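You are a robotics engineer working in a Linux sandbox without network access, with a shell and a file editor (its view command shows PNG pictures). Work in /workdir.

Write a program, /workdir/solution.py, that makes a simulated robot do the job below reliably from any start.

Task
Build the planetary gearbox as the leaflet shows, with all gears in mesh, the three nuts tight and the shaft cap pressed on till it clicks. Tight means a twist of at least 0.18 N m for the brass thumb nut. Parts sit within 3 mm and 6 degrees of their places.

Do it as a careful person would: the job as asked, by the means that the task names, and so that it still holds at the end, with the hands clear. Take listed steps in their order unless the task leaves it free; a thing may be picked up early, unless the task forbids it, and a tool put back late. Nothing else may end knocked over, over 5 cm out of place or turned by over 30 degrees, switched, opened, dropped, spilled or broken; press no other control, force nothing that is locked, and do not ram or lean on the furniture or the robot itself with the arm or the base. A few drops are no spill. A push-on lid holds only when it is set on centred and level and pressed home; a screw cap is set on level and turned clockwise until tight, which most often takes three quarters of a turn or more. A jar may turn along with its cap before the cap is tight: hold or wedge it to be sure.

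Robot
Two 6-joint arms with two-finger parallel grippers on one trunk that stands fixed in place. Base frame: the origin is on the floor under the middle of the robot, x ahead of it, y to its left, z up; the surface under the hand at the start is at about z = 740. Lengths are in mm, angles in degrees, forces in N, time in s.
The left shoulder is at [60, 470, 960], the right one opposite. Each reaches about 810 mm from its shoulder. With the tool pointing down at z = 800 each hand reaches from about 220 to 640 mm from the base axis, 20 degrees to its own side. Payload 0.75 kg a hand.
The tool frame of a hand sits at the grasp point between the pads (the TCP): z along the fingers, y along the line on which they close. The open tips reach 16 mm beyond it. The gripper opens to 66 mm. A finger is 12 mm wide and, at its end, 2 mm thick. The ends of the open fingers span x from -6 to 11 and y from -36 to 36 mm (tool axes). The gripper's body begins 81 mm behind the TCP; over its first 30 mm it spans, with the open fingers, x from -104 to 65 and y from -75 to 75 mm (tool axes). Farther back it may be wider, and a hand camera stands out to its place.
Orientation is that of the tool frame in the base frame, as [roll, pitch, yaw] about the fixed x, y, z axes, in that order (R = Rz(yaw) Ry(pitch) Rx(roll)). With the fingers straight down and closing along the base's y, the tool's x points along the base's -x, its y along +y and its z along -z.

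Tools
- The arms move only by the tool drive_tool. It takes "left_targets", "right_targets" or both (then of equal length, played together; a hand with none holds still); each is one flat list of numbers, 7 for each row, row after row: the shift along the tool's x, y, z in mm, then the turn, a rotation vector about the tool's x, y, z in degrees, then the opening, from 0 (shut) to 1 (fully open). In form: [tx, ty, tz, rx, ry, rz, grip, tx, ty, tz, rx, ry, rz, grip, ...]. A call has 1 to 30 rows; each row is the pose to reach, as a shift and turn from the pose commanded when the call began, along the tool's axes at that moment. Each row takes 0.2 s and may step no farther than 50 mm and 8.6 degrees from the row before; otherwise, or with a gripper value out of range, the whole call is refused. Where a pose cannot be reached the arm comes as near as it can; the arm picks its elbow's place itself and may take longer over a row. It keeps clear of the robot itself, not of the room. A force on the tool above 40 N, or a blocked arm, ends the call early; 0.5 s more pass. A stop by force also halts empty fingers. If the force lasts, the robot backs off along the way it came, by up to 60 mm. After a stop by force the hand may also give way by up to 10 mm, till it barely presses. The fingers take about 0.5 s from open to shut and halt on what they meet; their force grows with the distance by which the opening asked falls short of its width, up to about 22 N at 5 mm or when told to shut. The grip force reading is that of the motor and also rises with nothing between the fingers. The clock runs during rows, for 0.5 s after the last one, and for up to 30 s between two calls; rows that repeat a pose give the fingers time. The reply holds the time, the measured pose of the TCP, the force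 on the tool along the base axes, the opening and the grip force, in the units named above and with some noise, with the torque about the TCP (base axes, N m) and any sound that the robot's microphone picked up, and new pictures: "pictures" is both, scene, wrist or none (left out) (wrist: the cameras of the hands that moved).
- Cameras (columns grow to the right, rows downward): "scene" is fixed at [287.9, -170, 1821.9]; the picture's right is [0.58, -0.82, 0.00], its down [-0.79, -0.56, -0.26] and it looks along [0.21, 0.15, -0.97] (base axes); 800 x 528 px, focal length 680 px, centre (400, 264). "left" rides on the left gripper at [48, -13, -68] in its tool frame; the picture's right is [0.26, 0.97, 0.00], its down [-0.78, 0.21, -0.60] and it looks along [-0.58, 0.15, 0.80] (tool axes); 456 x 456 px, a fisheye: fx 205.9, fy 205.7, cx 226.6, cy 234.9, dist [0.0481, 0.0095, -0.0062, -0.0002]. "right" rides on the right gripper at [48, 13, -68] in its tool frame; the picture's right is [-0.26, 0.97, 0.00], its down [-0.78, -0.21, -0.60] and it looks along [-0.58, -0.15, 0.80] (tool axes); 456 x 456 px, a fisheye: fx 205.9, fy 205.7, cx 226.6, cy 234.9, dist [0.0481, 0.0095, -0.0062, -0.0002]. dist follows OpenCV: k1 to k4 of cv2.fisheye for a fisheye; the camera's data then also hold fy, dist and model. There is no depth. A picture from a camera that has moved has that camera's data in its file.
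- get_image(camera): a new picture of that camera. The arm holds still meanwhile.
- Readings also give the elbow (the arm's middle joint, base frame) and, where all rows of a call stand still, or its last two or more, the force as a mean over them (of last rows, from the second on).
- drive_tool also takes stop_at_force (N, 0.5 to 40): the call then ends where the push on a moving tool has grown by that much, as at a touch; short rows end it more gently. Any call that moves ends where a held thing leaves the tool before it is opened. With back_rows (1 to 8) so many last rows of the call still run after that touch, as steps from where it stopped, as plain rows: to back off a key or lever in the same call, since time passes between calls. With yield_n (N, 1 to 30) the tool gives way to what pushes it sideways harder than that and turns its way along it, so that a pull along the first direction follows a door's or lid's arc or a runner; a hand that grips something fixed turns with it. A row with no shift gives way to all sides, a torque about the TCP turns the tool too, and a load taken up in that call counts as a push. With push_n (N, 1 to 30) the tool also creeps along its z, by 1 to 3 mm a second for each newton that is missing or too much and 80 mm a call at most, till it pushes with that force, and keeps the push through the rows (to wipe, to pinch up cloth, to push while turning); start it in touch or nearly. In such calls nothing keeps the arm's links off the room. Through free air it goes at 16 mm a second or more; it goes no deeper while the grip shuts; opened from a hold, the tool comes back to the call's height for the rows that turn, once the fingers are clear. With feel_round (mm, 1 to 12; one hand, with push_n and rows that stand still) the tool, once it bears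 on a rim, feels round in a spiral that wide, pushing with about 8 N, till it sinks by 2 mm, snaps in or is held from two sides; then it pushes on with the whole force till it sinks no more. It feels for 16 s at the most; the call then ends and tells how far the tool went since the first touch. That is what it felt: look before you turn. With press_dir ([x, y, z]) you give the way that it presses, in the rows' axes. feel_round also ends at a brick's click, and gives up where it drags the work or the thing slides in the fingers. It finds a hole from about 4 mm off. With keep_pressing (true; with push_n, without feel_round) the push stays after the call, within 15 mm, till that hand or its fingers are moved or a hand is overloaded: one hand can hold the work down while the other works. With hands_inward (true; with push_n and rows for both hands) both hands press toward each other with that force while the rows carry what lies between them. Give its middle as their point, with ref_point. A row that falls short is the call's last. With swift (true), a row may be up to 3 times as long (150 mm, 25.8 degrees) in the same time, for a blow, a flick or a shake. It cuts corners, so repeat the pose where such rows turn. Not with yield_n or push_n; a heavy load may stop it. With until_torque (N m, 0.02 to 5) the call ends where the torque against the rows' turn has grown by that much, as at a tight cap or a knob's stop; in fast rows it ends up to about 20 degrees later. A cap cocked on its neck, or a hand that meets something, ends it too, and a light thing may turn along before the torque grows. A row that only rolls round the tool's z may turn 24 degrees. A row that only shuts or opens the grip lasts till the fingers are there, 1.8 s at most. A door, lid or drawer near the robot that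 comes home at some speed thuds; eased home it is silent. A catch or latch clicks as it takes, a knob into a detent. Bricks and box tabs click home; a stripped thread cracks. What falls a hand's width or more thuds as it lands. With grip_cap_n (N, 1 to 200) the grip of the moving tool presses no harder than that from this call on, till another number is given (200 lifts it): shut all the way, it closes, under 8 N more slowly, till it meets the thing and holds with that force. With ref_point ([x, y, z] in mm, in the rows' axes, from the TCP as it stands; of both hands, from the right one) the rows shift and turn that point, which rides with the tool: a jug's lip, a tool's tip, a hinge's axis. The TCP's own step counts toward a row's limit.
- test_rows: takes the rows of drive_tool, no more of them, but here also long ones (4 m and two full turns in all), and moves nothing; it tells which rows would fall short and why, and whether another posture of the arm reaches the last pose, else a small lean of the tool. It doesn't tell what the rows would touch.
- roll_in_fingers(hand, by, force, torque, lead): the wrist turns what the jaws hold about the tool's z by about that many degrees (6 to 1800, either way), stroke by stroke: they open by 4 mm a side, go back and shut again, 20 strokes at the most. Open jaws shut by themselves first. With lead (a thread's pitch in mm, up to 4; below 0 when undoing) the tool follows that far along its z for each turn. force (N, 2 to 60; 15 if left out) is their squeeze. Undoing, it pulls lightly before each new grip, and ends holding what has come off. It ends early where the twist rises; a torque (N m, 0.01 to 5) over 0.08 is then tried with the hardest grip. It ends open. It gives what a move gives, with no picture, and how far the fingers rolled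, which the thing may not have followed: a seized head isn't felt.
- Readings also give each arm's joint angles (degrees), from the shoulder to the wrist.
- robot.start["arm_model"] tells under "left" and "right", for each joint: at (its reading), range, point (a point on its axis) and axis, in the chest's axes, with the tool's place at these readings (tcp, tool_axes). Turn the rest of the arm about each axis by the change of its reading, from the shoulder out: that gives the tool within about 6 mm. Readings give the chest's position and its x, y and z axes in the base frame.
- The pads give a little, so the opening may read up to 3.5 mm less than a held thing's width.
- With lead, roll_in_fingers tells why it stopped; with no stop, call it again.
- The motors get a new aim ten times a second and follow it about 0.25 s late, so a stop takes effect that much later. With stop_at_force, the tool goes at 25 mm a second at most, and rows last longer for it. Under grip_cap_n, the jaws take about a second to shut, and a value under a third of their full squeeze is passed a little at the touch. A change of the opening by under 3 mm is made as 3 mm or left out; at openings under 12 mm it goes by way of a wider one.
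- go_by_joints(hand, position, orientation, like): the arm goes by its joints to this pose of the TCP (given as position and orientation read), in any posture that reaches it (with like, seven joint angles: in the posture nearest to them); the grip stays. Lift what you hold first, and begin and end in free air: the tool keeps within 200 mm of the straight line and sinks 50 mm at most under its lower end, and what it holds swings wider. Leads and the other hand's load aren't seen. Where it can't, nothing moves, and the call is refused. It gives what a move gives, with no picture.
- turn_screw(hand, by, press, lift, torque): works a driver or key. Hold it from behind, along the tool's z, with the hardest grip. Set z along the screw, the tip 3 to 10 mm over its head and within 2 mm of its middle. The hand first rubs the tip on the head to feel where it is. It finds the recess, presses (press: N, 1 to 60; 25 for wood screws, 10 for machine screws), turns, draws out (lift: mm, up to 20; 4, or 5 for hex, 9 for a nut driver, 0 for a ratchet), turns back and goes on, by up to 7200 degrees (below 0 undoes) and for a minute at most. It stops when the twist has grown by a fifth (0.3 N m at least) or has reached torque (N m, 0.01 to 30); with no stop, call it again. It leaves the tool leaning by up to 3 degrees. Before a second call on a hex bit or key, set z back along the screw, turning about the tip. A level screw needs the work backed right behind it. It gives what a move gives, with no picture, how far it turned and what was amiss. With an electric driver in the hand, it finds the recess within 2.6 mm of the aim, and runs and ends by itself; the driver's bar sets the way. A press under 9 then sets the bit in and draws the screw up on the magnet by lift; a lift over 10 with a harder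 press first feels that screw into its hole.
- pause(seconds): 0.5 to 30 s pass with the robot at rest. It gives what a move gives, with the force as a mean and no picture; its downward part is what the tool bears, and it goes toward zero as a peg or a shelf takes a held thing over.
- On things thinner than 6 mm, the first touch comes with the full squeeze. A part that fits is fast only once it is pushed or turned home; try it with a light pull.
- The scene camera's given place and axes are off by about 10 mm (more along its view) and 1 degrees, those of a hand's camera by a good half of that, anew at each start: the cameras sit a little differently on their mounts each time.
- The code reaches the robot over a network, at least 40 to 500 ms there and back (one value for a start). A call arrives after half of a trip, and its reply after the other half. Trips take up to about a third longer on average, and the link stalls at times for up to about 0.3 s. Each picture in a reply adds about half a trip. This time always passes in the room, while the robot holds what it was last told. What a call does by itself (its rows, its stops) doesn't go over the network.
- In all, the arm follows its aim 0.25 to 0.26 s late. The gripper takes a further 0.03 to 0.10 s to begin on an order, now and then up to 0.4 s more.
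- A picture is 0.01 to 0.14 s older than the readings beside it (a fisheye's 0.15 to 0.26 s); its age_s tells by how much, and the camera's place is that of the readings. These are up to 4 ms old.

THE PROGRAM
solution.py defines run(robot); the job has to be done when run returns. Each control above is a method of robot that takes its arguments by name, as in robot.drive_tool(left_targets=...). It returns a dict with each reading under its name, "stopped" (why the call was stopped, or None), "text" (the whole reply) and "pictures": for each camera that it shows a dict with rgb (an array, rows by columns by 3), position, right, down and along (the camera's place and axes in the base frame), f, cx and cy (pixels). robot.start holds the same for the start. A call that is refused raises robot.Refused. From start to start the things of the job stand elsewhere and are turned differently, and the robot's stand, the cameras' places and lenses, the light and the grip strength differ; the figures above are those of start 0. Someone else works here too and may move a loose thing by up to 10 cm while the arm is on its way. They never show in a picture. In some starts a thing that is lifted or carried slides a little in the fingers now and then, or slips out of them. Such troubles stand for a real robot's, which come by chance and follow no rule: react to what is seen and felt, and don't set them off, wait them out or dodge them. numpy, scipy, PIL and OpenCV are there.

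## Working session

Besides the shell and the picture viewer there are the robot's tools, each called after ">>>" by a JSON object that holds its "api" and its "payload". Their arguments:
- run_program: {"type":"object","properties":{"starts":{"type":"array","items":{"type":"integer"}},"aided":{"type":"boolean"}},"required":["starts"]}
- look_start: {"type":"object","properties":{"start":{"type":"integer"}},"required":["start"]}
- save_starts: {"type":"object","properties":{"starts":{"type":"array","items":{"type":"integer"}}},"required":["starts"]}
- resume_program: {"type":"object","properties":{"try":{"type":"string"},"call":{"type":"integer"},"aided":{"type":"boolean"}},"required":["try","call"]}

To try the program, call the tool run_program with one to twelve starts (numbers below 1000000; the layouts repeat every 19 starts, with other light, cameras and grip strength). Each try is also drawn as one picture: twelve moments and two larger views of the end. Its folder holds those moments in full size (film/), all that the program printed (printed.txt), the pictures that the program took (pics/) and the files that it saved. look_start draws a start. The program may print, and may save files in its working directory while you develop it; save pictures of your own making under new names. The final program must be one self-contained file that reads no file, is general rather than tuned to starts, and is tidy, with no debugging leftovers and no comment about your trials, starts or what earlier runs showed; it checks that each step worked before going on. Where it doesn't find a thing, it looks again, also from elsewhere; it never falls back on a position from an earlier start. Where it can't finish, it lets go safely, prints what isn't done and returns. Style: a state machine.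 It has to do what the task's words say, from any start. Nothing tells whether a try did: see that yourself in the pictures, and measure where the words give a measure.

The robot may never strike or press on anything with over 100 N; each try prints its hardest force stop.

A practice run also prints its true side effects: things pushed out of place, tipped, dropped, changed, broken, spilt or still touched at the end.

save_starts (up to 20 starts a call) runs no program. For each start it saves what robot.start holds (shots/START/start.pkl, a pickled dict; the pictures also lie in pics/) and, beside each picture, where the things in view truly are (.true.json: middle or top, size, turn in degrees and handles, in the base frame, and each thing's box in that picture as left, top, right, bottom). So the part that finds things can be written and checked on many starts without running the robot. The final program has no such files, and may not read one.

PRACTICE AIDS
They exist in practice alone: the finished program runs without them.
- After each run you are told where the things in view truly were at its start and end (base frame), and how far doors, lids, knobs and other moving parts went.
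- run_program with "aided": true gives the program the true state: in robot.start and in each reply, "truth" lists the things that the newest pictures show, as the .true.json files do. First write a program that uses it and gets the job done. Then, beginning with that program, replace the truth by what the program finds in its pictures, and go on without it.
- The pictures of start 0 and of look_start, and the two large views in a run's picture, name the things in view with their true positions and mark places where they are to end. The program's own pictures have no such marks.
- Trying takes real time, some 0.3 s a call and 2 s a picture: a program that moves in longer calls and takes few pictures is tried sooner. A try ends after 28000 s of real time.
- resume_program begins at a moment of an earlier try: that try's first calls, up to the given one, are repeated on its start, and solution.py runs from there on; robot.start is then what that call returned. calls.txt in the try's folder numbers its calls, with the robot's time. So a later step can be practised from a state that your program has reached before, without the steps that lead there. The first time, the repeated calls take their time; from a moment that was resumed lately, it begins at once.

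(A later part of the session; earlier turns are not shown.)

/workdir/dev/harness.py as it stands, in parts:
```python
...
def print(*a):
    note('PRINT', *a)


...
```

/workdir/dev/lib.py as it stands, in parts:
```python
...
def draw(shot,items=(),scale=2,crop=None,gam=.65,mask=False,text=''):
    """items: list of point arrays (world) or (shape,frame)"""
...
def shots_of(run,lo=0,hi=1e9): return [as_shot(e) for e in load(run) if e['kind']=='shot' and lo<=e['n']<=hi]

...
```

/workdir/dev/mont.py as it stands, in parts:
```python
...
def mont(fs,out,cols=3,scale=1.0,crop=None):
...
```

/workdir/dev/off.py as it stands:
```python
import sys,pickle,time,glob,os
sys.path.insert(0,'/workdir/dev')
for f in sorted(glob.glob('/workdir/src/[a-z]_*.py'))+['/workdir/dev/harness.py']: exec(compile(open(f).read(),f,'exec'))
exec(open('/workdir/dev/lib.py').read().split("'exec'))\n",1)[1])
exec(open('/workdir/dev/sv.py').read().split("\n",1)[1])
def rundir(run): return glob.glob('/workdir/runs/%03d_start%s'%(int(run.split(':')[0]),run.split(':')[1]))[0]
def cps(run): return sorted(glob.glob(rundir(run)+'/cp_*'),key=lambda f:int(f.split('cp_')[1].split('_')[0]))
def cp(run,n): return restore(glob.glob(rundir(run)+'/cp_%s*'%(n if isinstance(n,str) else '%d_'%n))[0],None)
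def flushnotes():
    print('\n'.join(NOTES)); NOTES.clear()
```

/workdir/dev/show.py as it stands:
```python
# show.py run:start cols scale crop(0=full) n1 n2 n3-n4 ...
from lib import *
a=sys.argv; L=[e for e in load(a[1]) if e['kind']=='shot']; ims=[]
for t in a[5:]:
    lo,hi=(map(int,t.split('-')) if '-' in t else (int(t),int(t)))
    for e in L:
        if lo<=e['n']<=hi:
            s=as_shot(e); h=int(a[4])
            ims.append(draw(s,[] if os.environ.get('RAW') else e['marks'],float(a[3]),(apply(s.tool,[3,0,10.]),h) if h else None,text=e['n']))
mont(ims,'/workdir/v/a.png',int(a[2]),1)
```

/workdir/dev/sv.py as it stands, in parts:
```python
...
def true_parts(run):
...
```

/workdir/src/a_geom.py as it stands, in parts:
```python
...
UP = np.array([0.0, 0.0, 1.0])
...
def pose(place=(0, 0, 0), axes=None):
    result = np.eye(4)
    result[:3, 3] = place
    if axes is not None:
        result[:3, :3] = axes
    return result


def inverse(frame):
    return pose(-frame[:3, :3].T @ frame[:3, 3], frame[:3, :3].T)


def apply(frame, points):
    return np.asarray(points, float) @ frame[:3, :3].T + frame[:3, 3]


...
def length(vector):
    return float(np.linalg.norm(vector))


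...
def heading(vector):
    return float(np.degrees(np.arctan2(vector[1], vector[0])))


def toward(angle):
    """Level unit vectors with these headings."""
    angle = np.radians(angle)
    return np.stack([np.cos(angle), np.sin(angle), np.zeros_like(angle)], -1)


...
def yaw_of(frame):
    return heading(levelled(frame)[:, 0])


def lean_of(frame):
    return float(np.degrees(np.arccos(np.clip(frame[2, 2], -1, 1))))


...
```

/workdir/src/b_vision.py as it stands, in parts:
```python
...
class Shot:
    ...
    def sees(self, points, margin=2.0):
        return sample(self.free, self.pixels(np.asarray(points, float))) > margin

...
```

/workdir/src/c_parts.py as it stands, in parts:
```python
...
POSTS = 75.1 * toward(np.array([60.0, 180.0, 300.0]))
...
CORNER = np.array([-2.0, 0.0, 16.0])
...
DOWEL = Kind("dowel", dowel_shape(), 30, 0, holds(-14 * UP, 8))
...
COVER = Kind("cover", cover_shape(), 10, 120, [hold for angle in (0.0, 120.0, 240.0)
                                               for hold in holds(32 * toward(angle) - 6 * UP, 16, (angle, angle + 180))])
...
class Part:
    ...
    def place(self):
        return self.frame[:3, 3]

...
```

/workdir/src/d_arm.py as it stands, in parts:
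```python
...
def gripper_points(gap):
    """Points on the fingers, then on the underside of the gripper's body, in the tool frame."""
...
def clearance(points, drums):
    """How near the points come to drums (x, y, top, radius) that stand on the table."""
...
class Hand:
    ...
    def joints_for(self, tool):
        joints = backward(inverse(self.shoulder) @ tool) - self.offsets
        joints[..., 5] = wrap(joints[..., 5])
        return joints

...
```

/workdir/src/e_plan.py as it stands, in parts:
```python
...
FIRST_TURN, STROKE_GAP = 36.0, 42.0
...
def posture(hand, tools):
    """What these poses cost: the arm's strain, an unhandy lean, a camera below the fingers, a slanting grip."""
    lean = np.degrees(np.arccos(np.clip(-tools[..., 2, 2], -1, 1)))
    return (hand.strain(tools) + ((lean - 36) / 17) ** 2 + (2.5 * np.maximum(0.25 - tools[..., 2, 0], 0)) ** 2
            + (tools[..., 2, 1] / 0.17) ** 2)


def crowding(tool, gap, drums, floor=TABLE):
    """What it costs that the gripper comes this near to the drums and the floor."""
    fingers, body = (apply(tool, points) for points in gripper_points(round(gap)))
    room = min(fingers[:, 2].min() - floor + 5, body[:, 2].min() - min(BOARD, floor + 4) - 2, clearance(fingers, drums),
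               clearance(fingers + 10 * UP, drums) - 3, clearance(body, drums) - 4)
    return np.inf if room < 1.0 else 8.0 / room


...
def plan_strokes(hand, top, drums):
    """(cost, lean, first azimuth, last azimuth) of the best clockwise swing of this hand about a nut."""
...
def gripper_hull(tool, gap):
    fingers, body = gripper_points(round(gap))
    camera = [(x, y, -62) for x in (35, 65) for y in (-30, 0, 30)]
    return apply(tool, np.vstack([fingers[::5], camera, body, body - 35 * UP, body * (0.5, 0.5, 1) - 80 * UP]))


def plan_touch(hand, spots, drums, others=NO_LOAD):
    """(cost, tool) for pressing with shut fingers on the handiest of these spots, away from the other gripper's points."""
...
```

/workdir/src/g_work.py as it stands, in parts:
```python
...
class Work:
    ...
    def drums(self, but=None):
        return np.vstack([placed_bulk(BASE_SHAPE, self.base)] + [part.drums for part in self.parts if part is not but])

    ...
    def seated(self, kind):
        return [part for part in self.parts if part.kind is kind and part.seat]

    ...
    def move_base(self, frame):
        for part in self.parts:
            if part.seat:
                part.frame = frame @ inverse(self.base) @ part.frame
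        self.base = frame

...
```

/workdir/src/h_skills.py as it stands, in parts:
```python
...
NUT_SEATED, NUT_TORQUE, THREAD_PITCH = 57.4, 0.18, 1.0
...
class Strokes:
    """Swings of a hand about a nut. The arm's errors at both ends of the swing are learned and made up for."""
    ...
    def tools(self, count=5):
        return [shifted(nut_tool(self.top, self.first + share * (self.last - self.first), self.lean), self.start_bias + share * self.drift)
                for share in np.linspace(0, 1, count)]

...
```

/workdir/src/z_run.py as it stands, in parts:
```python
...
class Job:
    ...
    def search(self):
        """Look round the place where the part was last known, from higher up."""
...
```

```bash
cd /workdir; for s in 19 5 6 17 14 1; do tail -1 runs/048_start$s/printed.txt; done; grep -A400 '== tighten' runs/048_start5/notes.txt | grep -v -e ' base ' -e seated | awk '/stroke /{n++; if(n%4==0)print; next}{print}' | head -75 | cut -c1-170
```

```text
[' 681 == recover 13 left t 1149.3'] 4 setbacks calls 681 real 1248 cpu 65
['1039 == find_base 15 left t 2064.2'] 4 setbacks calls 1039 real 3331 cpu 62
[' 896 == find_base 14 left t 1906.9'] 4 setbacks calls 896 real 3142 cpu 59
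[' 766 == recover 13 left t 1258.8'] 5 setbacks calls 766 real 1629 cpu 62
[' 147 == search 2 right t 411.9'] 4 setbacks calls 147 real 217 cpu 18
[' 602 == recover 11 left t 1079.5'] 4 setbacks calls 602 real 871 cpu 49
 615 == tighten 13 left t 1128.8
 615   strokes left 23.02 33 46.0 [-40.  51.  59.  33.  69.  85.] holder [-28. -69.   0.] [ 43.  56.  70.  64.  20. 106.]
 616   nut [34.39 67.45 64.12] 0.88 83
 621   touched 1.96 6.0
 623   nut [34.36 67.15 63.92] 0.87 82
 629   dry [2.13 0.44 4.16] [ 0.76  0.19 -1.03] [-1.7  -0.35 -3.33] [1.17 0.21 4.05]
 631   dry [ 0.26 -1.59  0.5 ] [ 0.26 -0.46 -0.03] [-1.91  0.92 -3.73] [ 1.2  -0.74  4.47]
 638   stroke [-0.5  0.2 -0.6] [-0.9  0.8 -1. ] 24.4 0.08 13.9
 639   nut [33.58 67.77 63.34] 0.94 88
 646   stroke [ 0.6  0.3 -0.5] [-0.1  0.7 -0.6] 24.4 0.08 15.2
 647   nut [33.21 68.15 62.99] 0.85 80
 654   stroke [-0.6  0.1  0.4] [-0.8  0.5 -0.1] 24.4 0.11 18.6
 655   nut [33.   68.44 62.16] 0.93 87
 662   stroke [-0.1  0.2  0.5] [ 0.1  0.5 -0.4] 24.4 0.04 14.8
 663   nut [32.92 68.76 61.85] 1.0 94
 670   stroke [-0.2 -0.1 -0.5] [-0.4  0.4 -0.9] 24.6 0.05 15.2
 671   nut [33.01 68.8  61.43] 0.96 90
 678   stroke [0.1 0.1 0.3] [ 0.4  0.  -0.2] 24.6 0.08 18.6
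 679   nut [33.09 68.93 60.8 ] 0.95 89
 686   stroke [ 0.9  0.2 -0.3] [ 0.4  0.3 -0.8] 24.6 0.08 18.4
 687   nut [32.91 69.41 60.63] 0.93 87
 694   stroke [-0.1 -0.5  0.3] [-0.9  0.3 -1.3] 24.6 0.0 15.2
 695   nut [32.36 69.6  60.26] 0.9 85
 702   stroke [-0.   0.8 -0.4] [-0.5  0.4 -0.8] 24.6 0.07 18.4
 703   nut [31.81 70.02 60.12] 1.0 94
 710   stroke [ 0.1 -0.1 -0.3] [-0.   0.3 -0.5] 24.6 0.03 18.3
 711   nut [31.6  70.58 59.5 ] 0.94 88
 718   stroke [-0.4  0.1  0.7] [-0.3  0.2 -0.3] 24.6 0.02 14.9
 719   nut [31.29 70.8  58.92] 0.98 92
 726   stroke [-1.  -1.1 -0.1] [ 2.2  0.1 -0.2] 24.8 0.28 18.3
 727   nut [31.18 71.14 58.19] 0.97 91
 734   stroke [0.4 0.3 0.3] [ 1.1 -0.2 -0.6] 24.8 0.34 17.6
 735   nut [31.05 71.15 58.32] 0.98 92
 742   stroke [-0.1 -0.6  0.1] [ 0.2  0.1 -0.2] 24.8 0.39 17.5
 750   stroke [ 0.  -0.   0.2] [-0.   0.5 -0.2] 24.6 0.41 17.7
 758   stroke [-0.2  0.5  0.3] [ 0.3  1.  -0.2] 24.4 0.26 18.1
 760   stop stopped in row 4 (left hand): the torque grew by the amount asked
 765   tightened 0.92 True
 765 == advance 13 left t 1471.0
 765 == choose 14 left t 1471.0
 765 == locate 14 left t 1471.0
 769   measured [-165.63 -254.21   -4.03] lean 0.0 yaw 0.21 0.64 160
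 769 == take 14 left t 1483.0
 769   carry left 5.88  [-77.   2.  64.] lean 47 width 26 [-72.  64.  55.  53.  38.  98.] [-58.  55.  58.  41.  88.  60.]
 770   near [-0.   -0.34  0.27 -0.06] 0.96 90 tool [ 0.51 -1.33 27.19]
 771   near [ 0.   -0.15 -0.31 -0.05] 1.0 94 tool [-0.75  1.61  7.33]
 774   beside 0.45
 775   gripped 0.45 24.4
 777   in hand [ 0.39  0.53  0.15  0.81 -0.66 -1.67] 0.87 75
 777 == hover 14 left t 1494.9
 778   in hand [ 0.43  0.47  0.15  0.45 -0.43 -1.36] 0.9 79
 780   in hand [ 0.44  0.47  0.15  0.7  -0.42 -1.18] 0.8 69
 780 == insert 14 left t 1502.8
 791   lowered to -0.5 owed 3.2: 3.4(-0.3 0.3) 3.4(-0.3 0.2) 3.3(-0.4 0.2) 3.3(-0.5 0.2) J 3.6(-1.3 0.1) J 0.4(-0.8 -1.7) 0.4(-0.8 -1.7) 0.4(-0.8 -1.6) J -0.5(-0.9 -1.3)
 795 == check 14 left t 1521.5
 798   result [0.85 0.64 0.05] lean 0.07 yaw 48.96 0.73 183
 798 == tighten 14 left t 1528.4
 798   strokes right 17.12 47 38.0 [  57.   52.   64.  -11.   17. -162.] holder [-7. 82.  0.] [-17.  44.  88. -54.  46. -76.]
 802   nut [-77.94   3.69  63.17] 0.97 91
 809   touched 1.46 5.7
 811   nut [-77.89   3.8   63.14] 0.95 89
 816   dry [ 0.52 -1.72 -5.27] [-1.94  0.39  2.21] [-0.42  1.38  4.22] [ 1.78 -1.65 -5.76]
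 818   dry [-0.52  0.53  0.88] [0.75 0.23 0.56] [-0.    0.96  3.51] [ 0.83 -1.39 -5.45]
 825   stroke [ 0.4 -1.1 -0.3] [-0.4 -0.5 -0.4] 24.8 0.08 20.1
 826   nut [-78.52   3.57  62.88] 0.9 85
 833   stroke [0.5 0.3 0.3] [0.7 0.1 0.5] 24.6 0.07 19.0
 834   nut [-78.97   4.07  62.35] 0.84 79
 841   stroke [ 0.2 -0.5  0.1] [ 0.2 -0.6  0.4] 24.4 0.07 20.5
 842   nut [-79.45   3.87  61.57] 0.89 84
 849   stroke [ 0.5 -0.4 -0. ] [ 0.6 -0.5 -0.1] 24.6 0.08 18.0
 850   nut [-79.42   3.95  60.96] 0.86 81
 857   stroke [ 0.1 -0.1  0. ] [ 0.7 -0.7  0.7] 24.6 0.05 19.9
 858   nut [-80.03   3.52  61.01] 0.89 84
 865   stroke [-0.1  0.8 -0.4] [ 1.5 -0.3 -0.1] 24.4 0.05 20.8
 866   nut [-80.21   3.55  60.55] 0.83 78
```

```bash
cd /workdir; python3 - <<'E'
import re,glob,collections,numpy as np
S=collections.defaultdict(list)
for f in glob.glob('runs/048_start*/notes.txt'):
    st=None
    for l in open(f):
        m=re.search(r'== (\w+) (\d+)',l)
        if m: st=(int(m[2]),m[1])
        m=re.search(r'base \[(.*)\] ([\d.]+) (\d+)',l)
        if m: v=np.array(m[1].split(),float); S[st].append((float(m[2]),int(m[3]),v[5],f[14:16]))
for k in sorted(S):
    a=np.array([x[:3] for x in S[k]]); print(k,len(a),'share',np.percentile(a[:,0],[0,25,50,100]).round(2),'count',np.percentile(a[:,1],[0,50]),'z',np.percentile(a[:,2],[0,50,100]).round(1))
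E
```

```text
(0, 'check') 18 share [0.59 0.67 0.7  0.84] count [194.  252.5] z [-0.6 -0.2  0.2]
(0, 'hover') 12 share [0.65 0.68 0.74 0.87] count [ 89.  107.5] z [-0.7 -0.3  0.1]
(1, 'check') 18 share [0.64 0.72 0.78 0.89] count [212. 260.] z [-0.3  0.   0.9]
(1, 'hover') 12 share [0.66 0.7  0.72 0.81] count [190. 235.] z [-0.3 -0.   0.6]
(2, 'check') 15 share [0.7  0.76 0.78 0.86] count [166. 234.] z [-0.6 -0.2  0.2]
(2, 'hover') 10 share [0.74 0.78 0.8  0.86] count [103. 145.] z [-0.7 -0.3  0.1]
(3, 'check') 15 share [0.66 0.7  0.74 0.85] count [158. 190.] z [-0.5 -0.2  0.2]
(3, 'hover') 10 share [0.63 0.71 0.72 0.84] count [114.  133.5] z [-0.6 -0.3  0.2]
(4, 'check') 15 share [0.64 0.68 0.71 0.82] count [154. 206.] z [-0.6 -0.2  0.1]
(4, 'hover') 10 share [0.7  0.72 0.75 0.8 ] count [122.  140.5] z [-0.5 -0.2  0.1]
(5, 'check') 15 share [0.59 0.72 0.74 0.83] count [169. 231.] z [-0.4  0.   0.5]
(5, 'hover') 10 share [0.63 0.67 0.71 0.78] count [170. 189.] z [-1.2  0.   0.7]
(6, 'check') 15 share [0.7  0.72 0.75 0.83] count [157. 229.] z [-0.6 -0.1  1.1]
(6, 'hover') 10 share [0.69 0.75 0.78 0.87] count [131.  192.5] z [-0.8 -0.4  0.2]
(7, 'check') 15 share [0.69 0.79 0.82 0.88] count [132. 169.] z [-0.6  0.   0.2]
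(7, 'hover') 10 share [0.63 0.72 0.74 0.85] count [110. 116.] z [-1.2 -0.3 -0. ]
(8, 'check') 15 share [0.62 0.76 0.78 0.9 ] count [148. 195.] z [-0.6 -0.2  0.1]
(8, 'hover') 10 share [0.68 0.75 0.79 0.89] count [116. 145.] z [-1.4 -0.3  0.1]
(9, 'check') 15 share [0.7  0.78 0.8  0.91] count [138. 208.] z [-0.4 -0.1  0.7]
(9, 'hover') 16 share [0.65 0.67 0.71 0.86] count [124. 166.] z [-0.3  0.1  0.4]
(10, 'check') 15 share [0.74 0.8  0.81 0.87] count [164. 190.] z [-0.7 -0.1  0.4]
(10, 'hover') 10 share [0.7  0.74 0.78 0.85] count [ 96. 167.] z [-0.7 -0.4  0.1]
(11, 'check') 12 share [0.7  0.76 0.78 0.84] count [121.  171.5] z [-0.4 -0.4  0.5]
(11, 'hover') 8 share [0.63 0.76 0.8  0.83] count [ 59. 107.] z [-0.5 -0.2  0.5]
(12, 'check') 12 share [0.64 0.72 0.79 0.87] count [ 80. 117.] z [-0.1  0.1  0.5]
(12, 'hover') 10 share [0.74 0.77 0.84 1.  ] count [56. 77.] z [-3.7  0.2  0.9]
(13, 'check') 12 share [0.6  0.78 0.8  0.88] count [108.  251.5] z [-0.3 -0.1  4.1]
(13, 'hover') 12 share [0.6  0.8  0.84 0.95] count [ 51.  172.5] z [-1.  -0.3  0.7]
(14, 'check') 6 share [0.3  0.35 0.6  0.8 ] count [112. 187.] z [-0.4 -0.   0.3]
(14, 'find_base') 3 share [0.13 0.28 0.42 0.49] count [37. 91.] z [0.  0.2 0.5]
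(14, 'hover') 7 share [0.14 0.36 0.41 0.89] count [ 29. 105.] z [-1.1 -0.2  0.1]
(15, 'check') 3 share [0.71 0.74 0.77 0.81] count [112. 148.] z [-2.3 -0.2 -0.2]
(15, 'hover') 4 share [0.18 0.2  0.5  0.83] count [26.  70.5] z [-1.3  0.3  1.9]
```

```bash
cd /workdir; grep -A60 '== choose 15' runs/048_start5/notes.txt | cut -c1-200; cd dev; python3 show.py 48:5 4 1 0 985-1012
```

```text
 968 == choose 15 right t 1927.3
 968 == locate 15 right t 1927.3
 974   measured [ -86.38 -314.29    4.03] lean 0.0 yaw 0.01 1.0 241
 974 == take 15 right t 1949.2
 974   carry right 10.22 relay [ -90. -100.    6.] lean 28 width 26 [ 25.  32. 111.  53.  28.  88.] [ 47.  49.  73.  25.  34. 138.]
 975   near [ 0.   -0.01 -0.55  0.05] 1.0 94 tool [-0.33  0.96 24.85]
 976   near [ 0.   -0.12 -0.11  0.05] 0.95 89 tool [-2.77 -0.89  8.16]
 979   beside 0.24
 980   gripped 0.24 24.8
 982   in hand [-0.61  0.29  0.16  0.1   0.58  0.97] 0.84 75
 982 == lay_down 15 right t 1960.7
 983   in hand [-0.66  0.26  0.16  0.22  0.45  1.54] 0.86 75
 990   laid -0.48
 993 == locate 15 right t 1974.2
 999   measured [-89.1  -97.6    2.83] lean 0.0 yaw 0.0 0.77 218
 999 == take 15 left t 1999.0
 999   carry left 2.36  [ 36. -58.  64.] lean 33 width 26 [-55.  46.  83.  35.  28. 118.] [-47.  60.  42.  29.  63. 111.]
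1000   near [ 0.   -0.27  0.11  0.06] 0.97 91 tool [ 2.12 -1.67 26.86]
1001   near [0.   0.09 0.11 0.11] 0.86 81 tool [-3.65  3.21  5.54]
1003   beside -0.12
1004   gripped -0.12 24.8
1006   in hand [ 0.24  0.31 -0.07  1.97 -1.    0.81] 0.8 75
1006 == hover 15 left t 2010.1
1007   in hand [ 0.25  0.31 -0.07  2.   -0.91  0.59] 0.83 78
1007   base [-0.08 -0.23  1.45 -8.24  6.22  0.12] 0.83 154
1007   seated sun gear [-0.11  0.06 -0.1 ] 0.18 3
1009   in hand [ 0.13  0.31 -0.07  2.09 -0.85  0.84] 0.95 89
1009   base [-0.07 -0.16  1.41 -8.28  6.2   0.54] 0.81 109
1009 == insert 15 left t 2015.5
1018   lowered to -0.0 owed 2.7: 6.5(-0.7 -0.1) 4.6(-0.3 -0.5) 4.0(0.3 -0.1) 2.2(0.9 -0.7) 1.8(0.4 0.2) 0.9(0.4 0.6) -0.0(0.5 0.4)
1022 == check 15 left t 2028.9
1023   base [ 0.11 -0.2   0.3  -7.83  5.95 -0.25] 0.77 148
1024   base [-0.08 -0.18  1.04 -8.42  6.19 -0.17] 0.71 185
1025   base [ 0.15 -0.02  2.52 -8.25  5.44 -2.27] 0.81 112
1025   result [-1.61  0.37  3.46] lean 0.11 yaw -1.63 0.63 160
1025 PRINT nut: it does not sit right
1025 !! it does not sit right
1025 == take 15 left t 2034.7
1025   carry left 2.28  [ 32. -58.  61.] lean 37 width 26 [ -36.   46.   71.  -22.   29. -152.] [ -36.   47.   70.  -21.   29. -152.]
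1027   near [-0.    0.19 -0.13 -0.06] 1.0 94 tool [-1.28  0.01 23.47]
1028   near [ 0.   -0.42  0.17 -0.06] 1.0 94 tool [-1.2   1.06  8.66]
1031   beside 0.51
1032   gripped 0.51 24.6
1034   in hand [-0.03 -0.22 -0.01  0.47 -0.74 -0.76] 0.92 83
1034 == hover 15 left t 2056.0
1035   in hand [-0.   -0.32 -0.01  0.39 -0.68 -0.9 ] 0.91 83
1035   base [-0.03 -0.04  1.57 -4.8   4.86 -1.29] 0.2 26
1035 PRINT nut: the base is not where it was
1035 !! the base is not where it was
1035 == find_base 15 left t 2057.8
1036 PRINT nut: stopped in row 5 (left hand): the force on the tool passed its limit at 40 N (the readings are from after the stop)
1036 !! stopped in row 5 (left hand): the force on the tool passed its limit at 40 N (the readings are from after the stop)
1036 == recover 15 left t 2059.4
1038   in hand [-6.94 -6.14  0.01  0.68 -0.71 -1.21] 0.71 65
1038 == hover 15 left t 2062.2
1039   in hand [-13.88 -11.91   0.02   0.35  -0.22  -1.6 ] 0.83 73
1039   base [-0.04  0.01  0.06 -2.21  4.52  1.91] 0.18 32
1039 PRINT nut: the base is not where it was
1039 !! the base is not where it was
1039 == find_base 15 left t 2064.2
```

View /workdir/v/a.png

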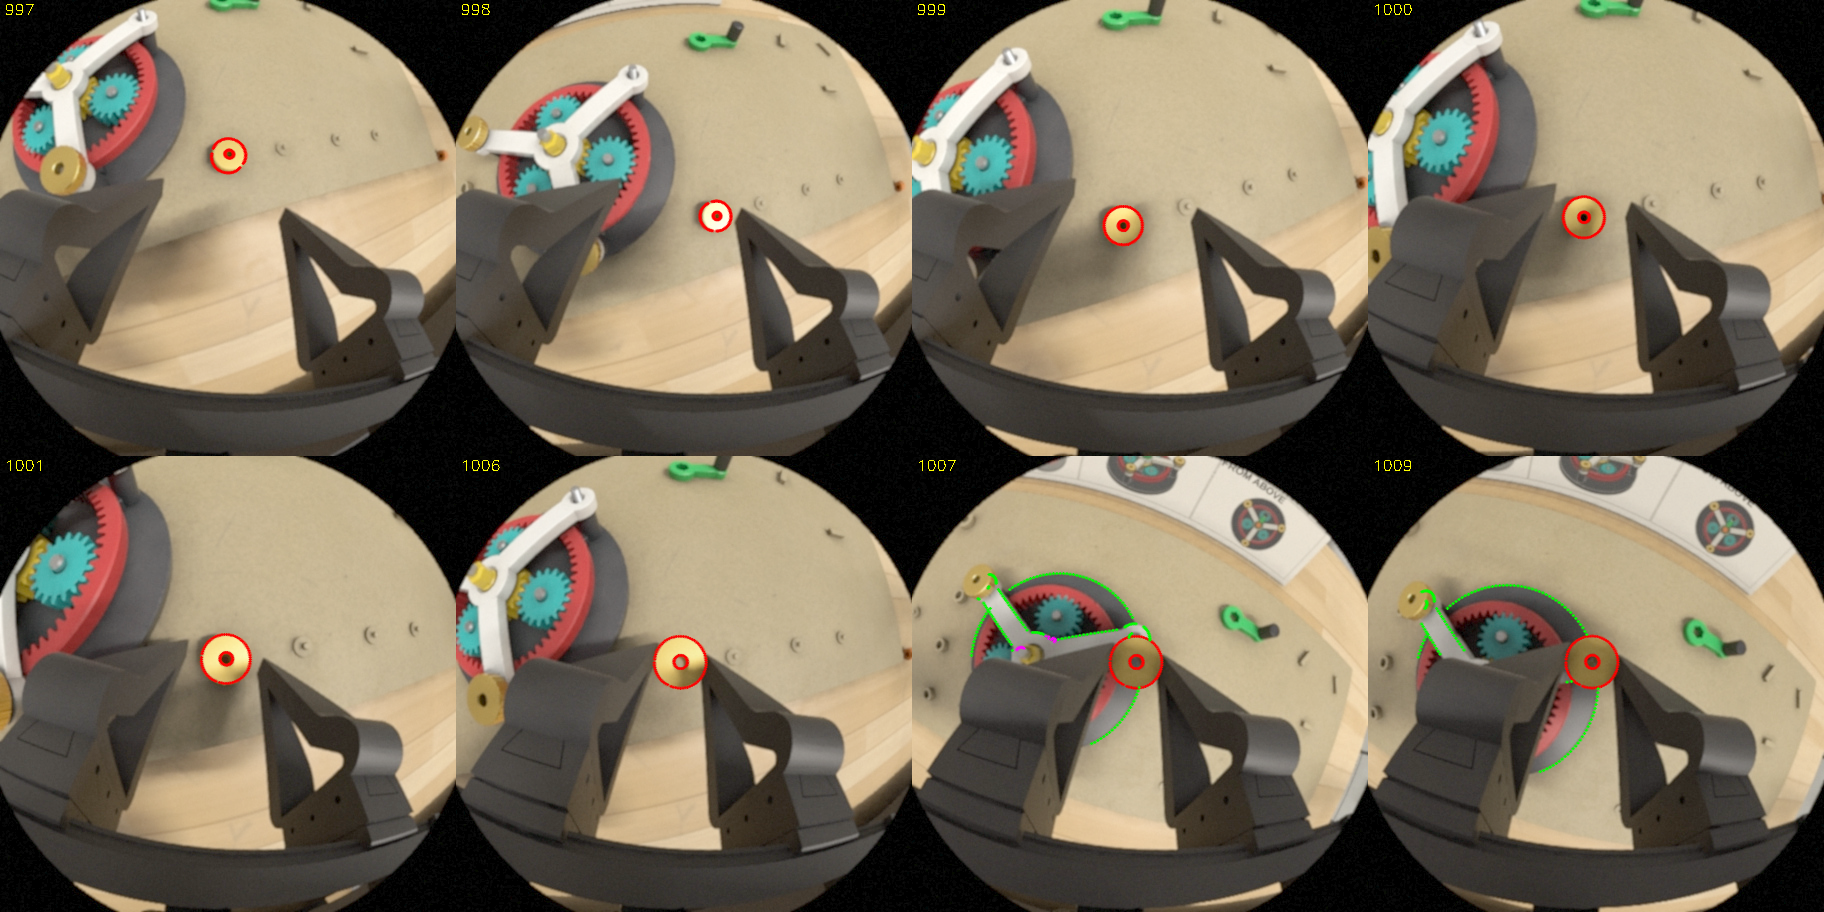

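```bash
cd /workdir; cat > dev/p2.py <<'E'
from off import *
job=cp('48:19',586); work=job.work; part=job.part
cover=work.seated(COVER)[0]
for off in [(0,0),(50,0),(0,100),(50,-50)]:
    work.move_base(pose((*off,0)))
    for post in POSTS:
        part.frame=pose(apply(work.base,post+63*UP))
        for hand in job.hands:
            cost,*swing=plan_strokes(hand,np.r_[part.place[:2],NUT_SEATED],work.drums(part))
            if not np.isfinite(cost): continue
            swept=np.vstack([gripper_hull(t,STROKE_GAP) for t in Strokes(hand,part.place,*swing).tools()])
            out=[]
            for r in (24,32,40,50):
                spots=apply(cover.frame,r*toward(np.array([0,120,240.])))
                c,tool=plan_touch(hand.partner,spots,work.drums(cover),swept)
                out.append('%5.1f@%s'%(c,round(heading(apply(tool,CORNER)-work.base[:3,3])) if tool is not None else '-'))
            print(off,round(heading(post)),hand.side,round(cost,1),swing[0],round(swing[1]),round(swing[1]-swing[2]),*out)
E
cd dev; time python3 p2.py
```

```text
real	0m18.646s
user	0m18.347s
sys	0m0.110s
```

```bash
cd /workdir; echo "print=_print" >> dev/off.py; cd dev; python3 p2.py
```

```text
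(0, 0) 60 left 9.4 37 -48 46   4.1@-59   3.1@-59   2.9@-59   3.3@-59
(0, 0) 60 right 23.4 50 74 22   inf@-   inf@-   inf@-   inf@-
(0, 0) 180 left 9.1 33 7 46   7.4@-59   6.1@-59   5.7@-59   6.4@-59
(0, 0) 180 right 9.2 33 41 46   6.5@60   5.6@60   5.1@60   5.7@60
(0, 0) -60 left 20.8 50 -50 22   inf@-   inf@-   inf@-   inf@-
(0, 0) -60 right 9.6 33 32 46   inf@-   inf@-  15.7@60  11.1@60
(50, 0) 60 left 12.3 44 -41 38   4.1@-59   3.2@-59   3.0@-59   3.1@-59
(50, 0) 180 left 9.1 37 10 46   inf@-  25.5@-59  10.4@-59   8.8@-59
(50, 0) 180 right 9.2 37 40 46   inf@-   inf@-  18.2@60   9.4@60
(50, 0) -60 right 12.7 44 31 38   inf@-   inf@-   inf@-  11.0@60
(0, 100) 60 left 9.3 33 42 46   inf@-   inf@-   inf@-   inf@-
(0, 100) 180 left 9.4 28 14 46   inf@-   inf@-   inf@-   inf@-
(0, 100) 180 right 13.9 44 52 38   4.4@60   3.2@60   3.0@60   3.2@60
(0, 100) -60 left 10.2 41 -46 46   inf@-   inf@-   inf@-   inf@-
(0, 100) -60 right 17.2 47 42 30   6.9@60   5.6@60   4.7@60   4.6@60
(50, -50) 60 left 16.5 50 -42 30   3.6@-59   2.7@-59   2.7@-59   2.6@-59
(50, -50) 60 right 23.0 50 68 22   inf@-   inf@-   inf@-   inf@-
(50, -50) 180 left 11.7 44 -3 38   7.4@-59   6.1@-59   4.9@-59   4.8@-59
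(50, -50) 180 right 9.2 33 37 46   inf@-   inf@-   inf@-   inf@-
(50, -50) -60 right 10.0 37 28 46   inf@-   inf@-   inf@-   inf@-
```

```bash
cd /workdir; grep -A40 '== choose 2' runs/048_start14/notes.txt | grep -v -e seated -e ' base ' | cut -c1-200; cd dev; python3 show.py 48:14 6 2.5 60 126-147
```

```text
 123 == choose 2 left t 314.9
 123 == locate 2 left t 314.9
 128   measured [ 122.83 -270.51    8.01] lean 0.0 yaw -0.0 0.34 33
 128 PRINT dowel: its edges do not show clearly
 128 !! its edges do not show clearly
 128 == search 2 right t 335.1
 132   search 0.26@146,-382 0.24@32,-318 0.24@92,-310
 132 == locate 2 right t 352.4
 136 PRINT dowel: it has been moved
 136 !! it has been moved
 136 == locate 2 right t 369.3
 139   measured [ 131.15 -401.45   12.76] lean 0.0 yaw -0.0 0.35 34
 139 PRINT dowel: its edges do not show clearly
 139 !! its edges do not show clearly
 139 == search 2 right t 376.4
 143   search 0.30@18,-342 0.30@222,-584 0.30@138,-278
 143 == locate 2 right t 393.6
 147   measured [  17.01 -336.56   13.77] lean 0.0 yaw -0.0 0.29 28
 147 PRINT dowel: its edges do not show clearly
 147 !! its edges do not show clearly
 147 == search 2 right t 411.9
```

View /workdir/v/a.png

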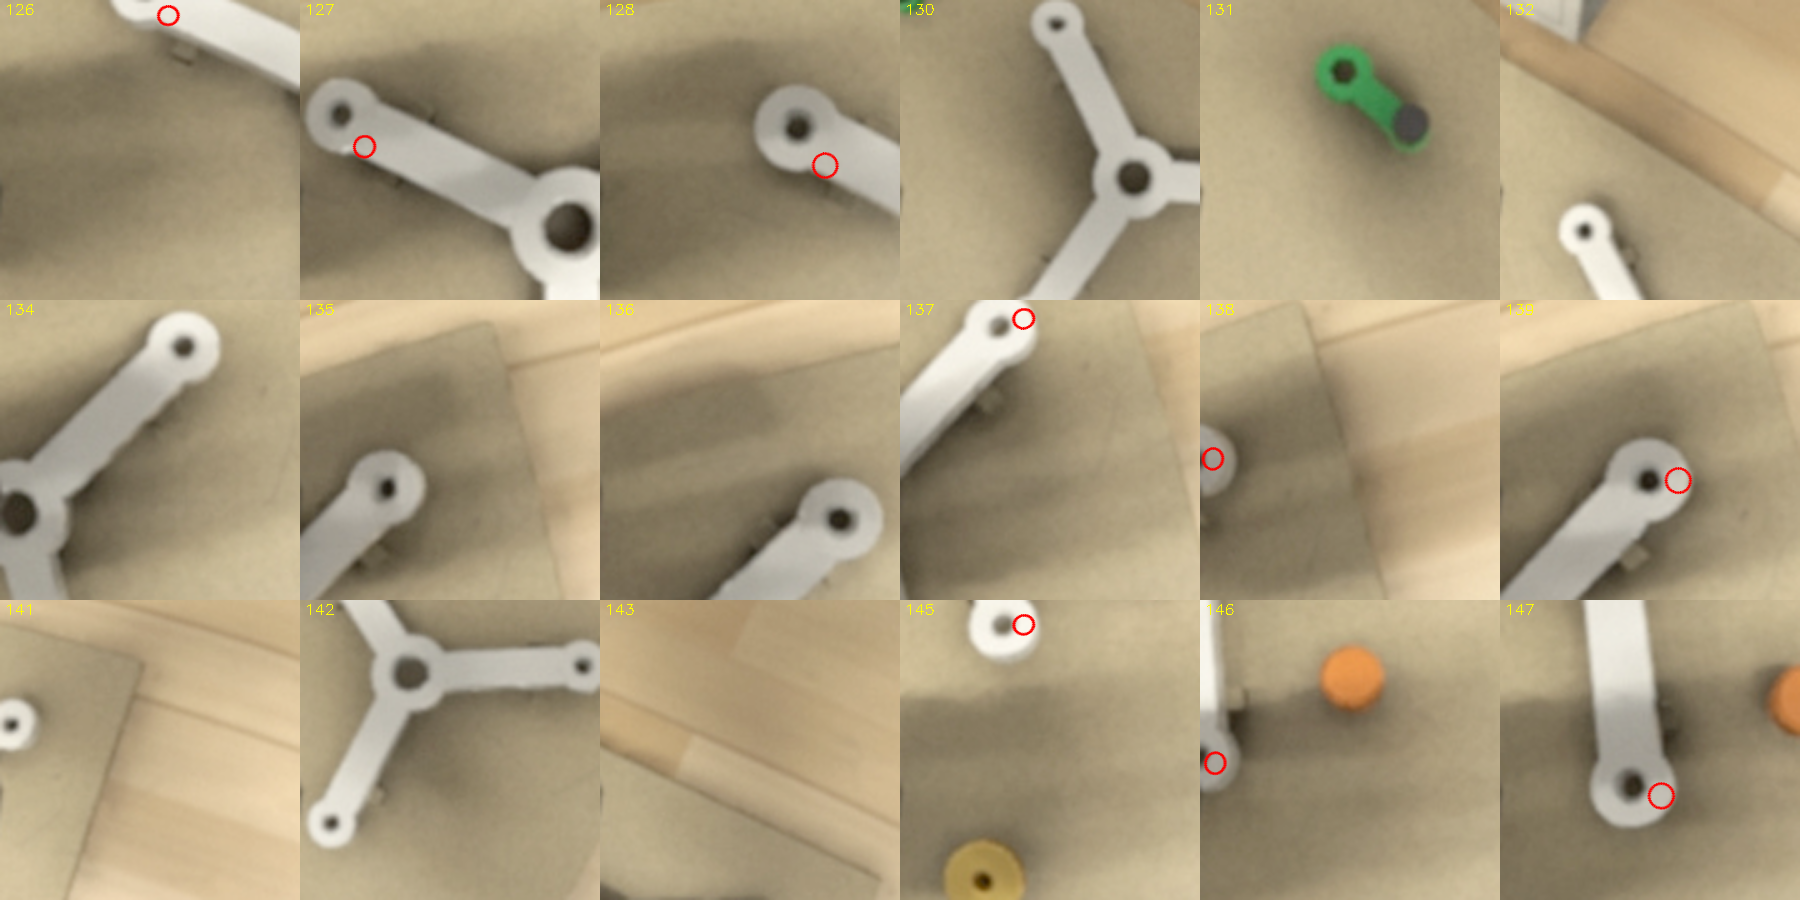

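```bash
cd /workdir; grep -A12 '== survey' runs/048_start14/notes.txt | cut -c1-200; cat > dev/p3.py <<'E'
from off import *
run='48:14'
print([(k.name,top.round()) for k,top,t in true_parts(run) if k in (DOWEL,COVER)])
job=cp(run,'4*_choose'); work=job.work
print([(p.kind.name,p.place.round(),round(yaw_of(p.frame))) for p in work.parts if p.kind in (DOWEL,COVER)])
shots=[s for s in shots_of(run,20,45) if s.n>22][:18]
P=[top for k,top,t in true_parts(run) if k is DOWEL]
ims=[]
for p in P:
    ss=sorted([s for s in shots if s.sees([p])[0]],key=lambda s:length(s.eye-p))[:6]
    for s in ss: ims.append(draw(s,[],4,(p,36),text='%d %d'%(s.n,length(s.eye-p))))
mont(ims,'/workdir/v/a.png',6,1)
E
cd dev; python3 p3.py
```

```text
  22 == survey 0 None t 75.1
  41 cover 0.34@96,-328 0.14@28,-330
  41 ring gear 0.47@168,322
  41 crank 0.44@110,-150 0.17@110,-184
  41 sun gear 0.52@114,202
  41 planet gear 0.66@-86,386 0.63@-146,98 0.58@-146,180
  41 bearing 0.61@-14,270 0.60@-16,210 0.59@-16,390 0.56@-16,330
  41 cap 0.68@-48,-366
  41 nut 0.68@-62,-314 0.65@-92,-256 0.46@-156,-254 0.23@-124,414
  41 dowel 0.52@-94,140 0.50@-38,140 0.37@120,-260 0.36@154,42
  41 == choose 0 right t 132.6
  41 == locate 0 right t 132.6
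  47   measured [-37.95 139.67  19.41] lean 0.0 yaw 0.0 0.81 78
[('dowel', array([-95., 140.,  20.])), ('dowel', array([-37., 140.,  20.])), ('dowel', array([157.,  41.,  20.])), ('cover', array([  95., -330.,    8.])), ('dowel', array([-40., 141.,  42.])), ('dowel', array([-37., 140.,  61.])), ('dowel', array([25., 12., 66.])), ('dowel', array([34.,  3., 59.])), ('dowel', array([37.,  1., 53.])), ('dowel', array([37.,  0., 50.])), ('dowel', array([39., -1., 51.])), ('dowel', array([37.,  0., 48.])), ('dowel', array([35.,  0., 45.])), ('dowel', array([34.,  0., 44.])), ('dowel', array([37.,  0., 45.])), ('dowel', array([36.,  1., 42.])), ('dowel', array([35.,  0., 42.])), ('dowel', array([36.,  0., 42.])), ('dowel', array([36.,  0., 40.])), ('dowel', array([36.,  0., 39.])), ('dowel', array([36.,  0., 38.])), ('dowel', array([36.,  0., 37.])), ('dowel', array([36.,  0., 36.])), ('dowel', array([36.,  0., 35.])), ('dowel', array([35.,  0., 34.])), ('dowel', array([36.,  0., 32.])), ('dowel', array([-94., 140.,  45.])), ('dowel', array([-94., 140.,  59.])), ('dowel', array([-29.,  45.,  66.])), ('dowel', array([-21.,  34.,  60.])), ('dowel', array([-17.,  31.,  55.])), ('dowel', array([-16.,  30.,  52.])), ('dowel', array([-17.,  30.,  50.])), ('dowel', array([-17.,  31.,  50.])), ('dowel', array([-18.,  31.,  49.])), ('dowel', array([-19.,  32.,  47.])), ('dowel', array([-19.,  32.,  46.])), ('dowel', array([-19.,  32.,  44.])), ('dowel', array([-19.,  31.,  42.])), ('dowel', array([-18.,  31.,  41.])), ('dowel', array([-18.,  31.,  37.])), ('dowel', array([-19.,  31.,  35.])), ('dowel', array([-18.,  31.,  34.])), ('dowel', array([-18.,  31.,  32.]))]
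[('cover', array([  96., -328.,    2.]), 60), ('dowel', array([-94., 140.,  22.]), 0), ('dowel', array([-38., 140.,  22.]), 0), ('dowel', array([ 120., -260.,   22.]), 0)]
```

View /workdir/v/a.png

```text
read_image /workdir/v/a.png failed: ret.returncode=1, ret.stderr=b'convert: the picture is 1728x12384 pixels; each side may be at most 4096\n'
```

```bash
cd /workdir; grep -A30 '== choose 11' runs/048_start1/notes.txt | cut -c1-200; cat > dev/p4.py <<'E'
from off import *
run='48:1'
job=cp(run,[f.split('cp_')[1] for f in cps(run) if 'hover' in f][-3]); work=job.work
hand,carry,part,seat=job.hand,job.carry,job.part,job.seat
print(job.step,carry.cost,carry.hold.lean,carry.hold.azimuth,carry.hold.point,part.place,lean_of(part.frame))
for name,tool in (('plan',carry.hold.tool),('held',inverse(carry.held))):
    goals=work.goals(seat); tools=goals@tool; c=posture(hand,tools)
    for i in np.argsort(c)[:8]:
        fingers, body = (apply(tools[i], p) for p in gripper_points(19)); d=work.drums(part)
        print(name,round(c[i],1),hand.joints_for(tools[i]).round(),crowding(tools[i],19,d),round(clearance(fingers,d),1),round(clearance(fingers+10*UP,d),1),round(clearance(body,d),1),round(body[:,2].min()))
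E
cd dev; python3 p4.py
```

```text
 584 == choose 11 right t 1033.0
 584 == locate 11 right t 1033.0
 589   measured [177.04 335.98   3.55] lean 9.49 yaw -1.37 0.85 795
 589 == take 11 left t 1053.3
 589   carry left 8.4  [-1. -1. 29.] lean 41 width 12 [ -10.   64.   45.  -23.   41. -152.] [-31.  63.  46. -47.  63. -90.]
 591   near [ 0.12  0.28  0.6  -0.01] 0.93 213 tool [-4.3   0.47 27.04]
 592   near [-0.09 -0.1  -0.08 -0.02] 0.93 218 tool [-2.04 -0.25 11.35]
 597   beside -1.31
 598   gripped -1.31 11.0
 600   in hand [-0.13 -0.49 -0.87  0.9  -0.38  1.57] 0.8 175
 600 == hover 11 left t 1076.8
 600 PRINT ring gear: it cannot be seated as it is held
 600 !! it cannot be seated as it is held
 600 == put_aside 11 left t 1076.8
 600 PRINT ring gear: there is no place to lay it down
 600 !! there is no place to lay it down
 600 == recover 11 left t 1076.8
 602   in hand [-0.21 -0.55 -0.81  0.87 -0.39  1.45] 0.76 167
 602 == hover 11 left t 1079.5
 602 PRINT ring gear: it cannot be seated as it is held
 602 !! it cannot be seated as it is held
 602 == put_aside 11 left t 1079.5
 602 PRINT ring gear: there is no place to lay it down
 602 !! there is no place to lay it down
 602 == recover 11 left t 1079.5
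10 6.12992636772694 28 20.0 [-0. -0. -9.] [-160.28   42.07   36.63] 12.948487503896898
plan 0.2 [ 39.  60.  47.  15.  47. 150.] 4.554936462278647 1.8 5.1 66.9 73
plan 0.2 [  45.   60.   46.  -14.   48. -148.] 5.152953545170835 1.6 5.1 48.5 73
plan 3.2 [ 36.  67.  33.  24.  61. 126.] 4.554936462278647 1.8 5.3 59.1 73
plan 4.6 [  48.   68.   30.  -22.   63. -126.] 5.215933489762009 1.5 5.2 42.8 73
plan inf [ 50.  78.  11. -27.  91. -91.] 5.189211516266522 1.5 5.4 38.1 73
plan inf [  50.   78.   11.  -25.   81. -110.] 4.554936462278647 1.8 5.3 38.0 73
plan inf [  42.   58.   51.    0.   43. -179.] 4.554936462278647 1.8 5.1 60.7 73
plan inf [ 34.  78.  11.  27.  80. 110.] 5.394649000692712 1.5 5.5 47.6 73
held 0.2 [  45.   60.   46.  -12.   48. -153.] 4.134476402773926 1.9 5.8 49.7 75
held 0.3 [ 38.  61.  45.  16.  49. 146.] 3.080400499886083 2.6 6.0 66.4 75
held 3.7 [  48.   67.   32.  -21.   62. -130.] 4.07853219992617 2.0 5.9 44.0 75
held 5.6 [ 36.  69.  28.  24.  64. 124.] 3.080400499886083 2.6 6.1 57.1 75
held inf [ 50.  78.  11. -26.  90. -95.] 3.2143633562333704 2.5 6.0 38.7 75
held inf [  49.   78.   11.  -24.   80. -113.] 3.080400499886083 2.6 6.0 38.9 75
held inf [ 42.  58.  50.   2.  44. 176.] 3.080400499886083 2.6 5.9 62.1 75
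held inf [ 34.  78.  11.  27.  81. 107.] 3.824918473543093 2.1 6.3 47.2 75
```

```bash
cd /workdir/dev; sed -i "s/job=cp(run,.*); work/job=cp(run,'600_hover'); work/; s/\[:8\]/[:16]/" p4.py; python3 p4.py
```

```text
11 8.401440836384264 41 333.33333333333337 [-26.12 -52.01  -7.  ] [178.24 336.39  39.19] 9.551251865937092
plan 0.1 [-50.  60.  52.  23.  30. 143.] inf -4.3 5.4 28.6 39
plan 0.1 [ -39.   53.   66.  -45.   30. -118.] inf -2.5 -2.5 55.5 39
plan 0.2 [ -37.   54.   65.  -48.   35. -109.] inf -3.4 -1.8 47.8 39
plan 0.2 [ -36.   55.   62.  -49.   42. -102.] inf -6.4 -2.1 40.3 39
plan 0.2 [ -41.   53.   67.  -38.   25. -130.] inf 0.8 0.8 52.6 39
plan 0.2 [-48.  58.  58.  15.  25. 155.] inf -4.3 5.7 31.3 39
plan 0.3 [-34.  57.  58. -49.  48. -97.] inf -3.8 -1.9 33.6 39
plan 0.4 [-33.  60.  53. -48.  56. -93.] inf -3.1 1.2 28.3 39
plan 0.8 [ -43.   53.   66.  -27.   21. -146.] inf -0.8 5.9 46.3 39
plan 0.8 [-51.  64.  45.  27.  37. 134.] inf -4.3 5.0 26.3 39
plan 1.0 [-31.  63.  46. -47.  63. -90.] 4.307615761273865 1.9 5.3 25.0 39
plan 3.3 [ -45.   54.   64.  -13.   20. -167.] inf -2.1 5.7 40.6 39
plan 4.3 [-30.  68.  35. -46.  72. -88.] inf 0.2 8.9 24.4 39
plan 5.0 [-52.  69.  34.  29.  46. 129.] inf -4.3 5.4 25.0 39
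plan inf [-53.  80.  11.  28.  59. 129.] inf -2.6 5.7 24.3 39
plan inf [-53.  80.  11.  31.  63. 122.] inf -1.2 6.1 24.0 39
held 0.1 [ -40.   53.   66.  -43.   29. -120.] inf -2.8 -2.8 54.5 39
held 0.1 [-50.  61.  51.  23.  31. 142.] inf -5.8 4.2 27.9 39
held 0.1 [ -38.   54.   65.  -47.   35. -111.] inf -4.2 -1.6 48.7 39
held 0.1 [-48.  58.  57.  15.  26. 154.] inf -5.8 4.2 30.7 39
held 0.2 [ -36.   55.   62.  -48.   41. -104.] inf -7.3 -2.3 41.1 39
held 0.2 [ -41.   53.   66.  -36.   25. -133.] inf 1.1 1.4 51.4 39
held 0.3 [-34.  57.  59. -49.  48. -98.] inf -5.0 -2.7 34.2 39
held 0.3 [-33.  60.  54. -48.  55. -94.] inf -3.5 0.1 28.4 39
held 0.7 [ -43.   54.   66.  -25.   22. -149.] inf -0.6 4.6 45.6 39
held 0.8 [-32.  63.  47. -47.  62. -91.] inf 0.9 3.9 24.7 39
held 1.1 [-51.  65.  43.  27.  38. 134.] inf -5.8 4.2 25.8 39
held 3.7 [-31.  68.  37. -45.  71. -88.] inf 0.1 7.5 23.7 39
held 5.5 [ -45.   54.   64.  -10.   21. -170.] inf -2.6 4.2 39.9 39
held 5.9 [-47.  56.  61.   4.  22. 170.] inf -5.2 4.2 34.7 39
held 6.3 [-52.  70.  31.  28.  47. 129.] inf -5.1 4.2 24.4 39
held inf [-53.  80.  11.  28.  60. 128.] inf -4.0 4.2 23.6 39
```

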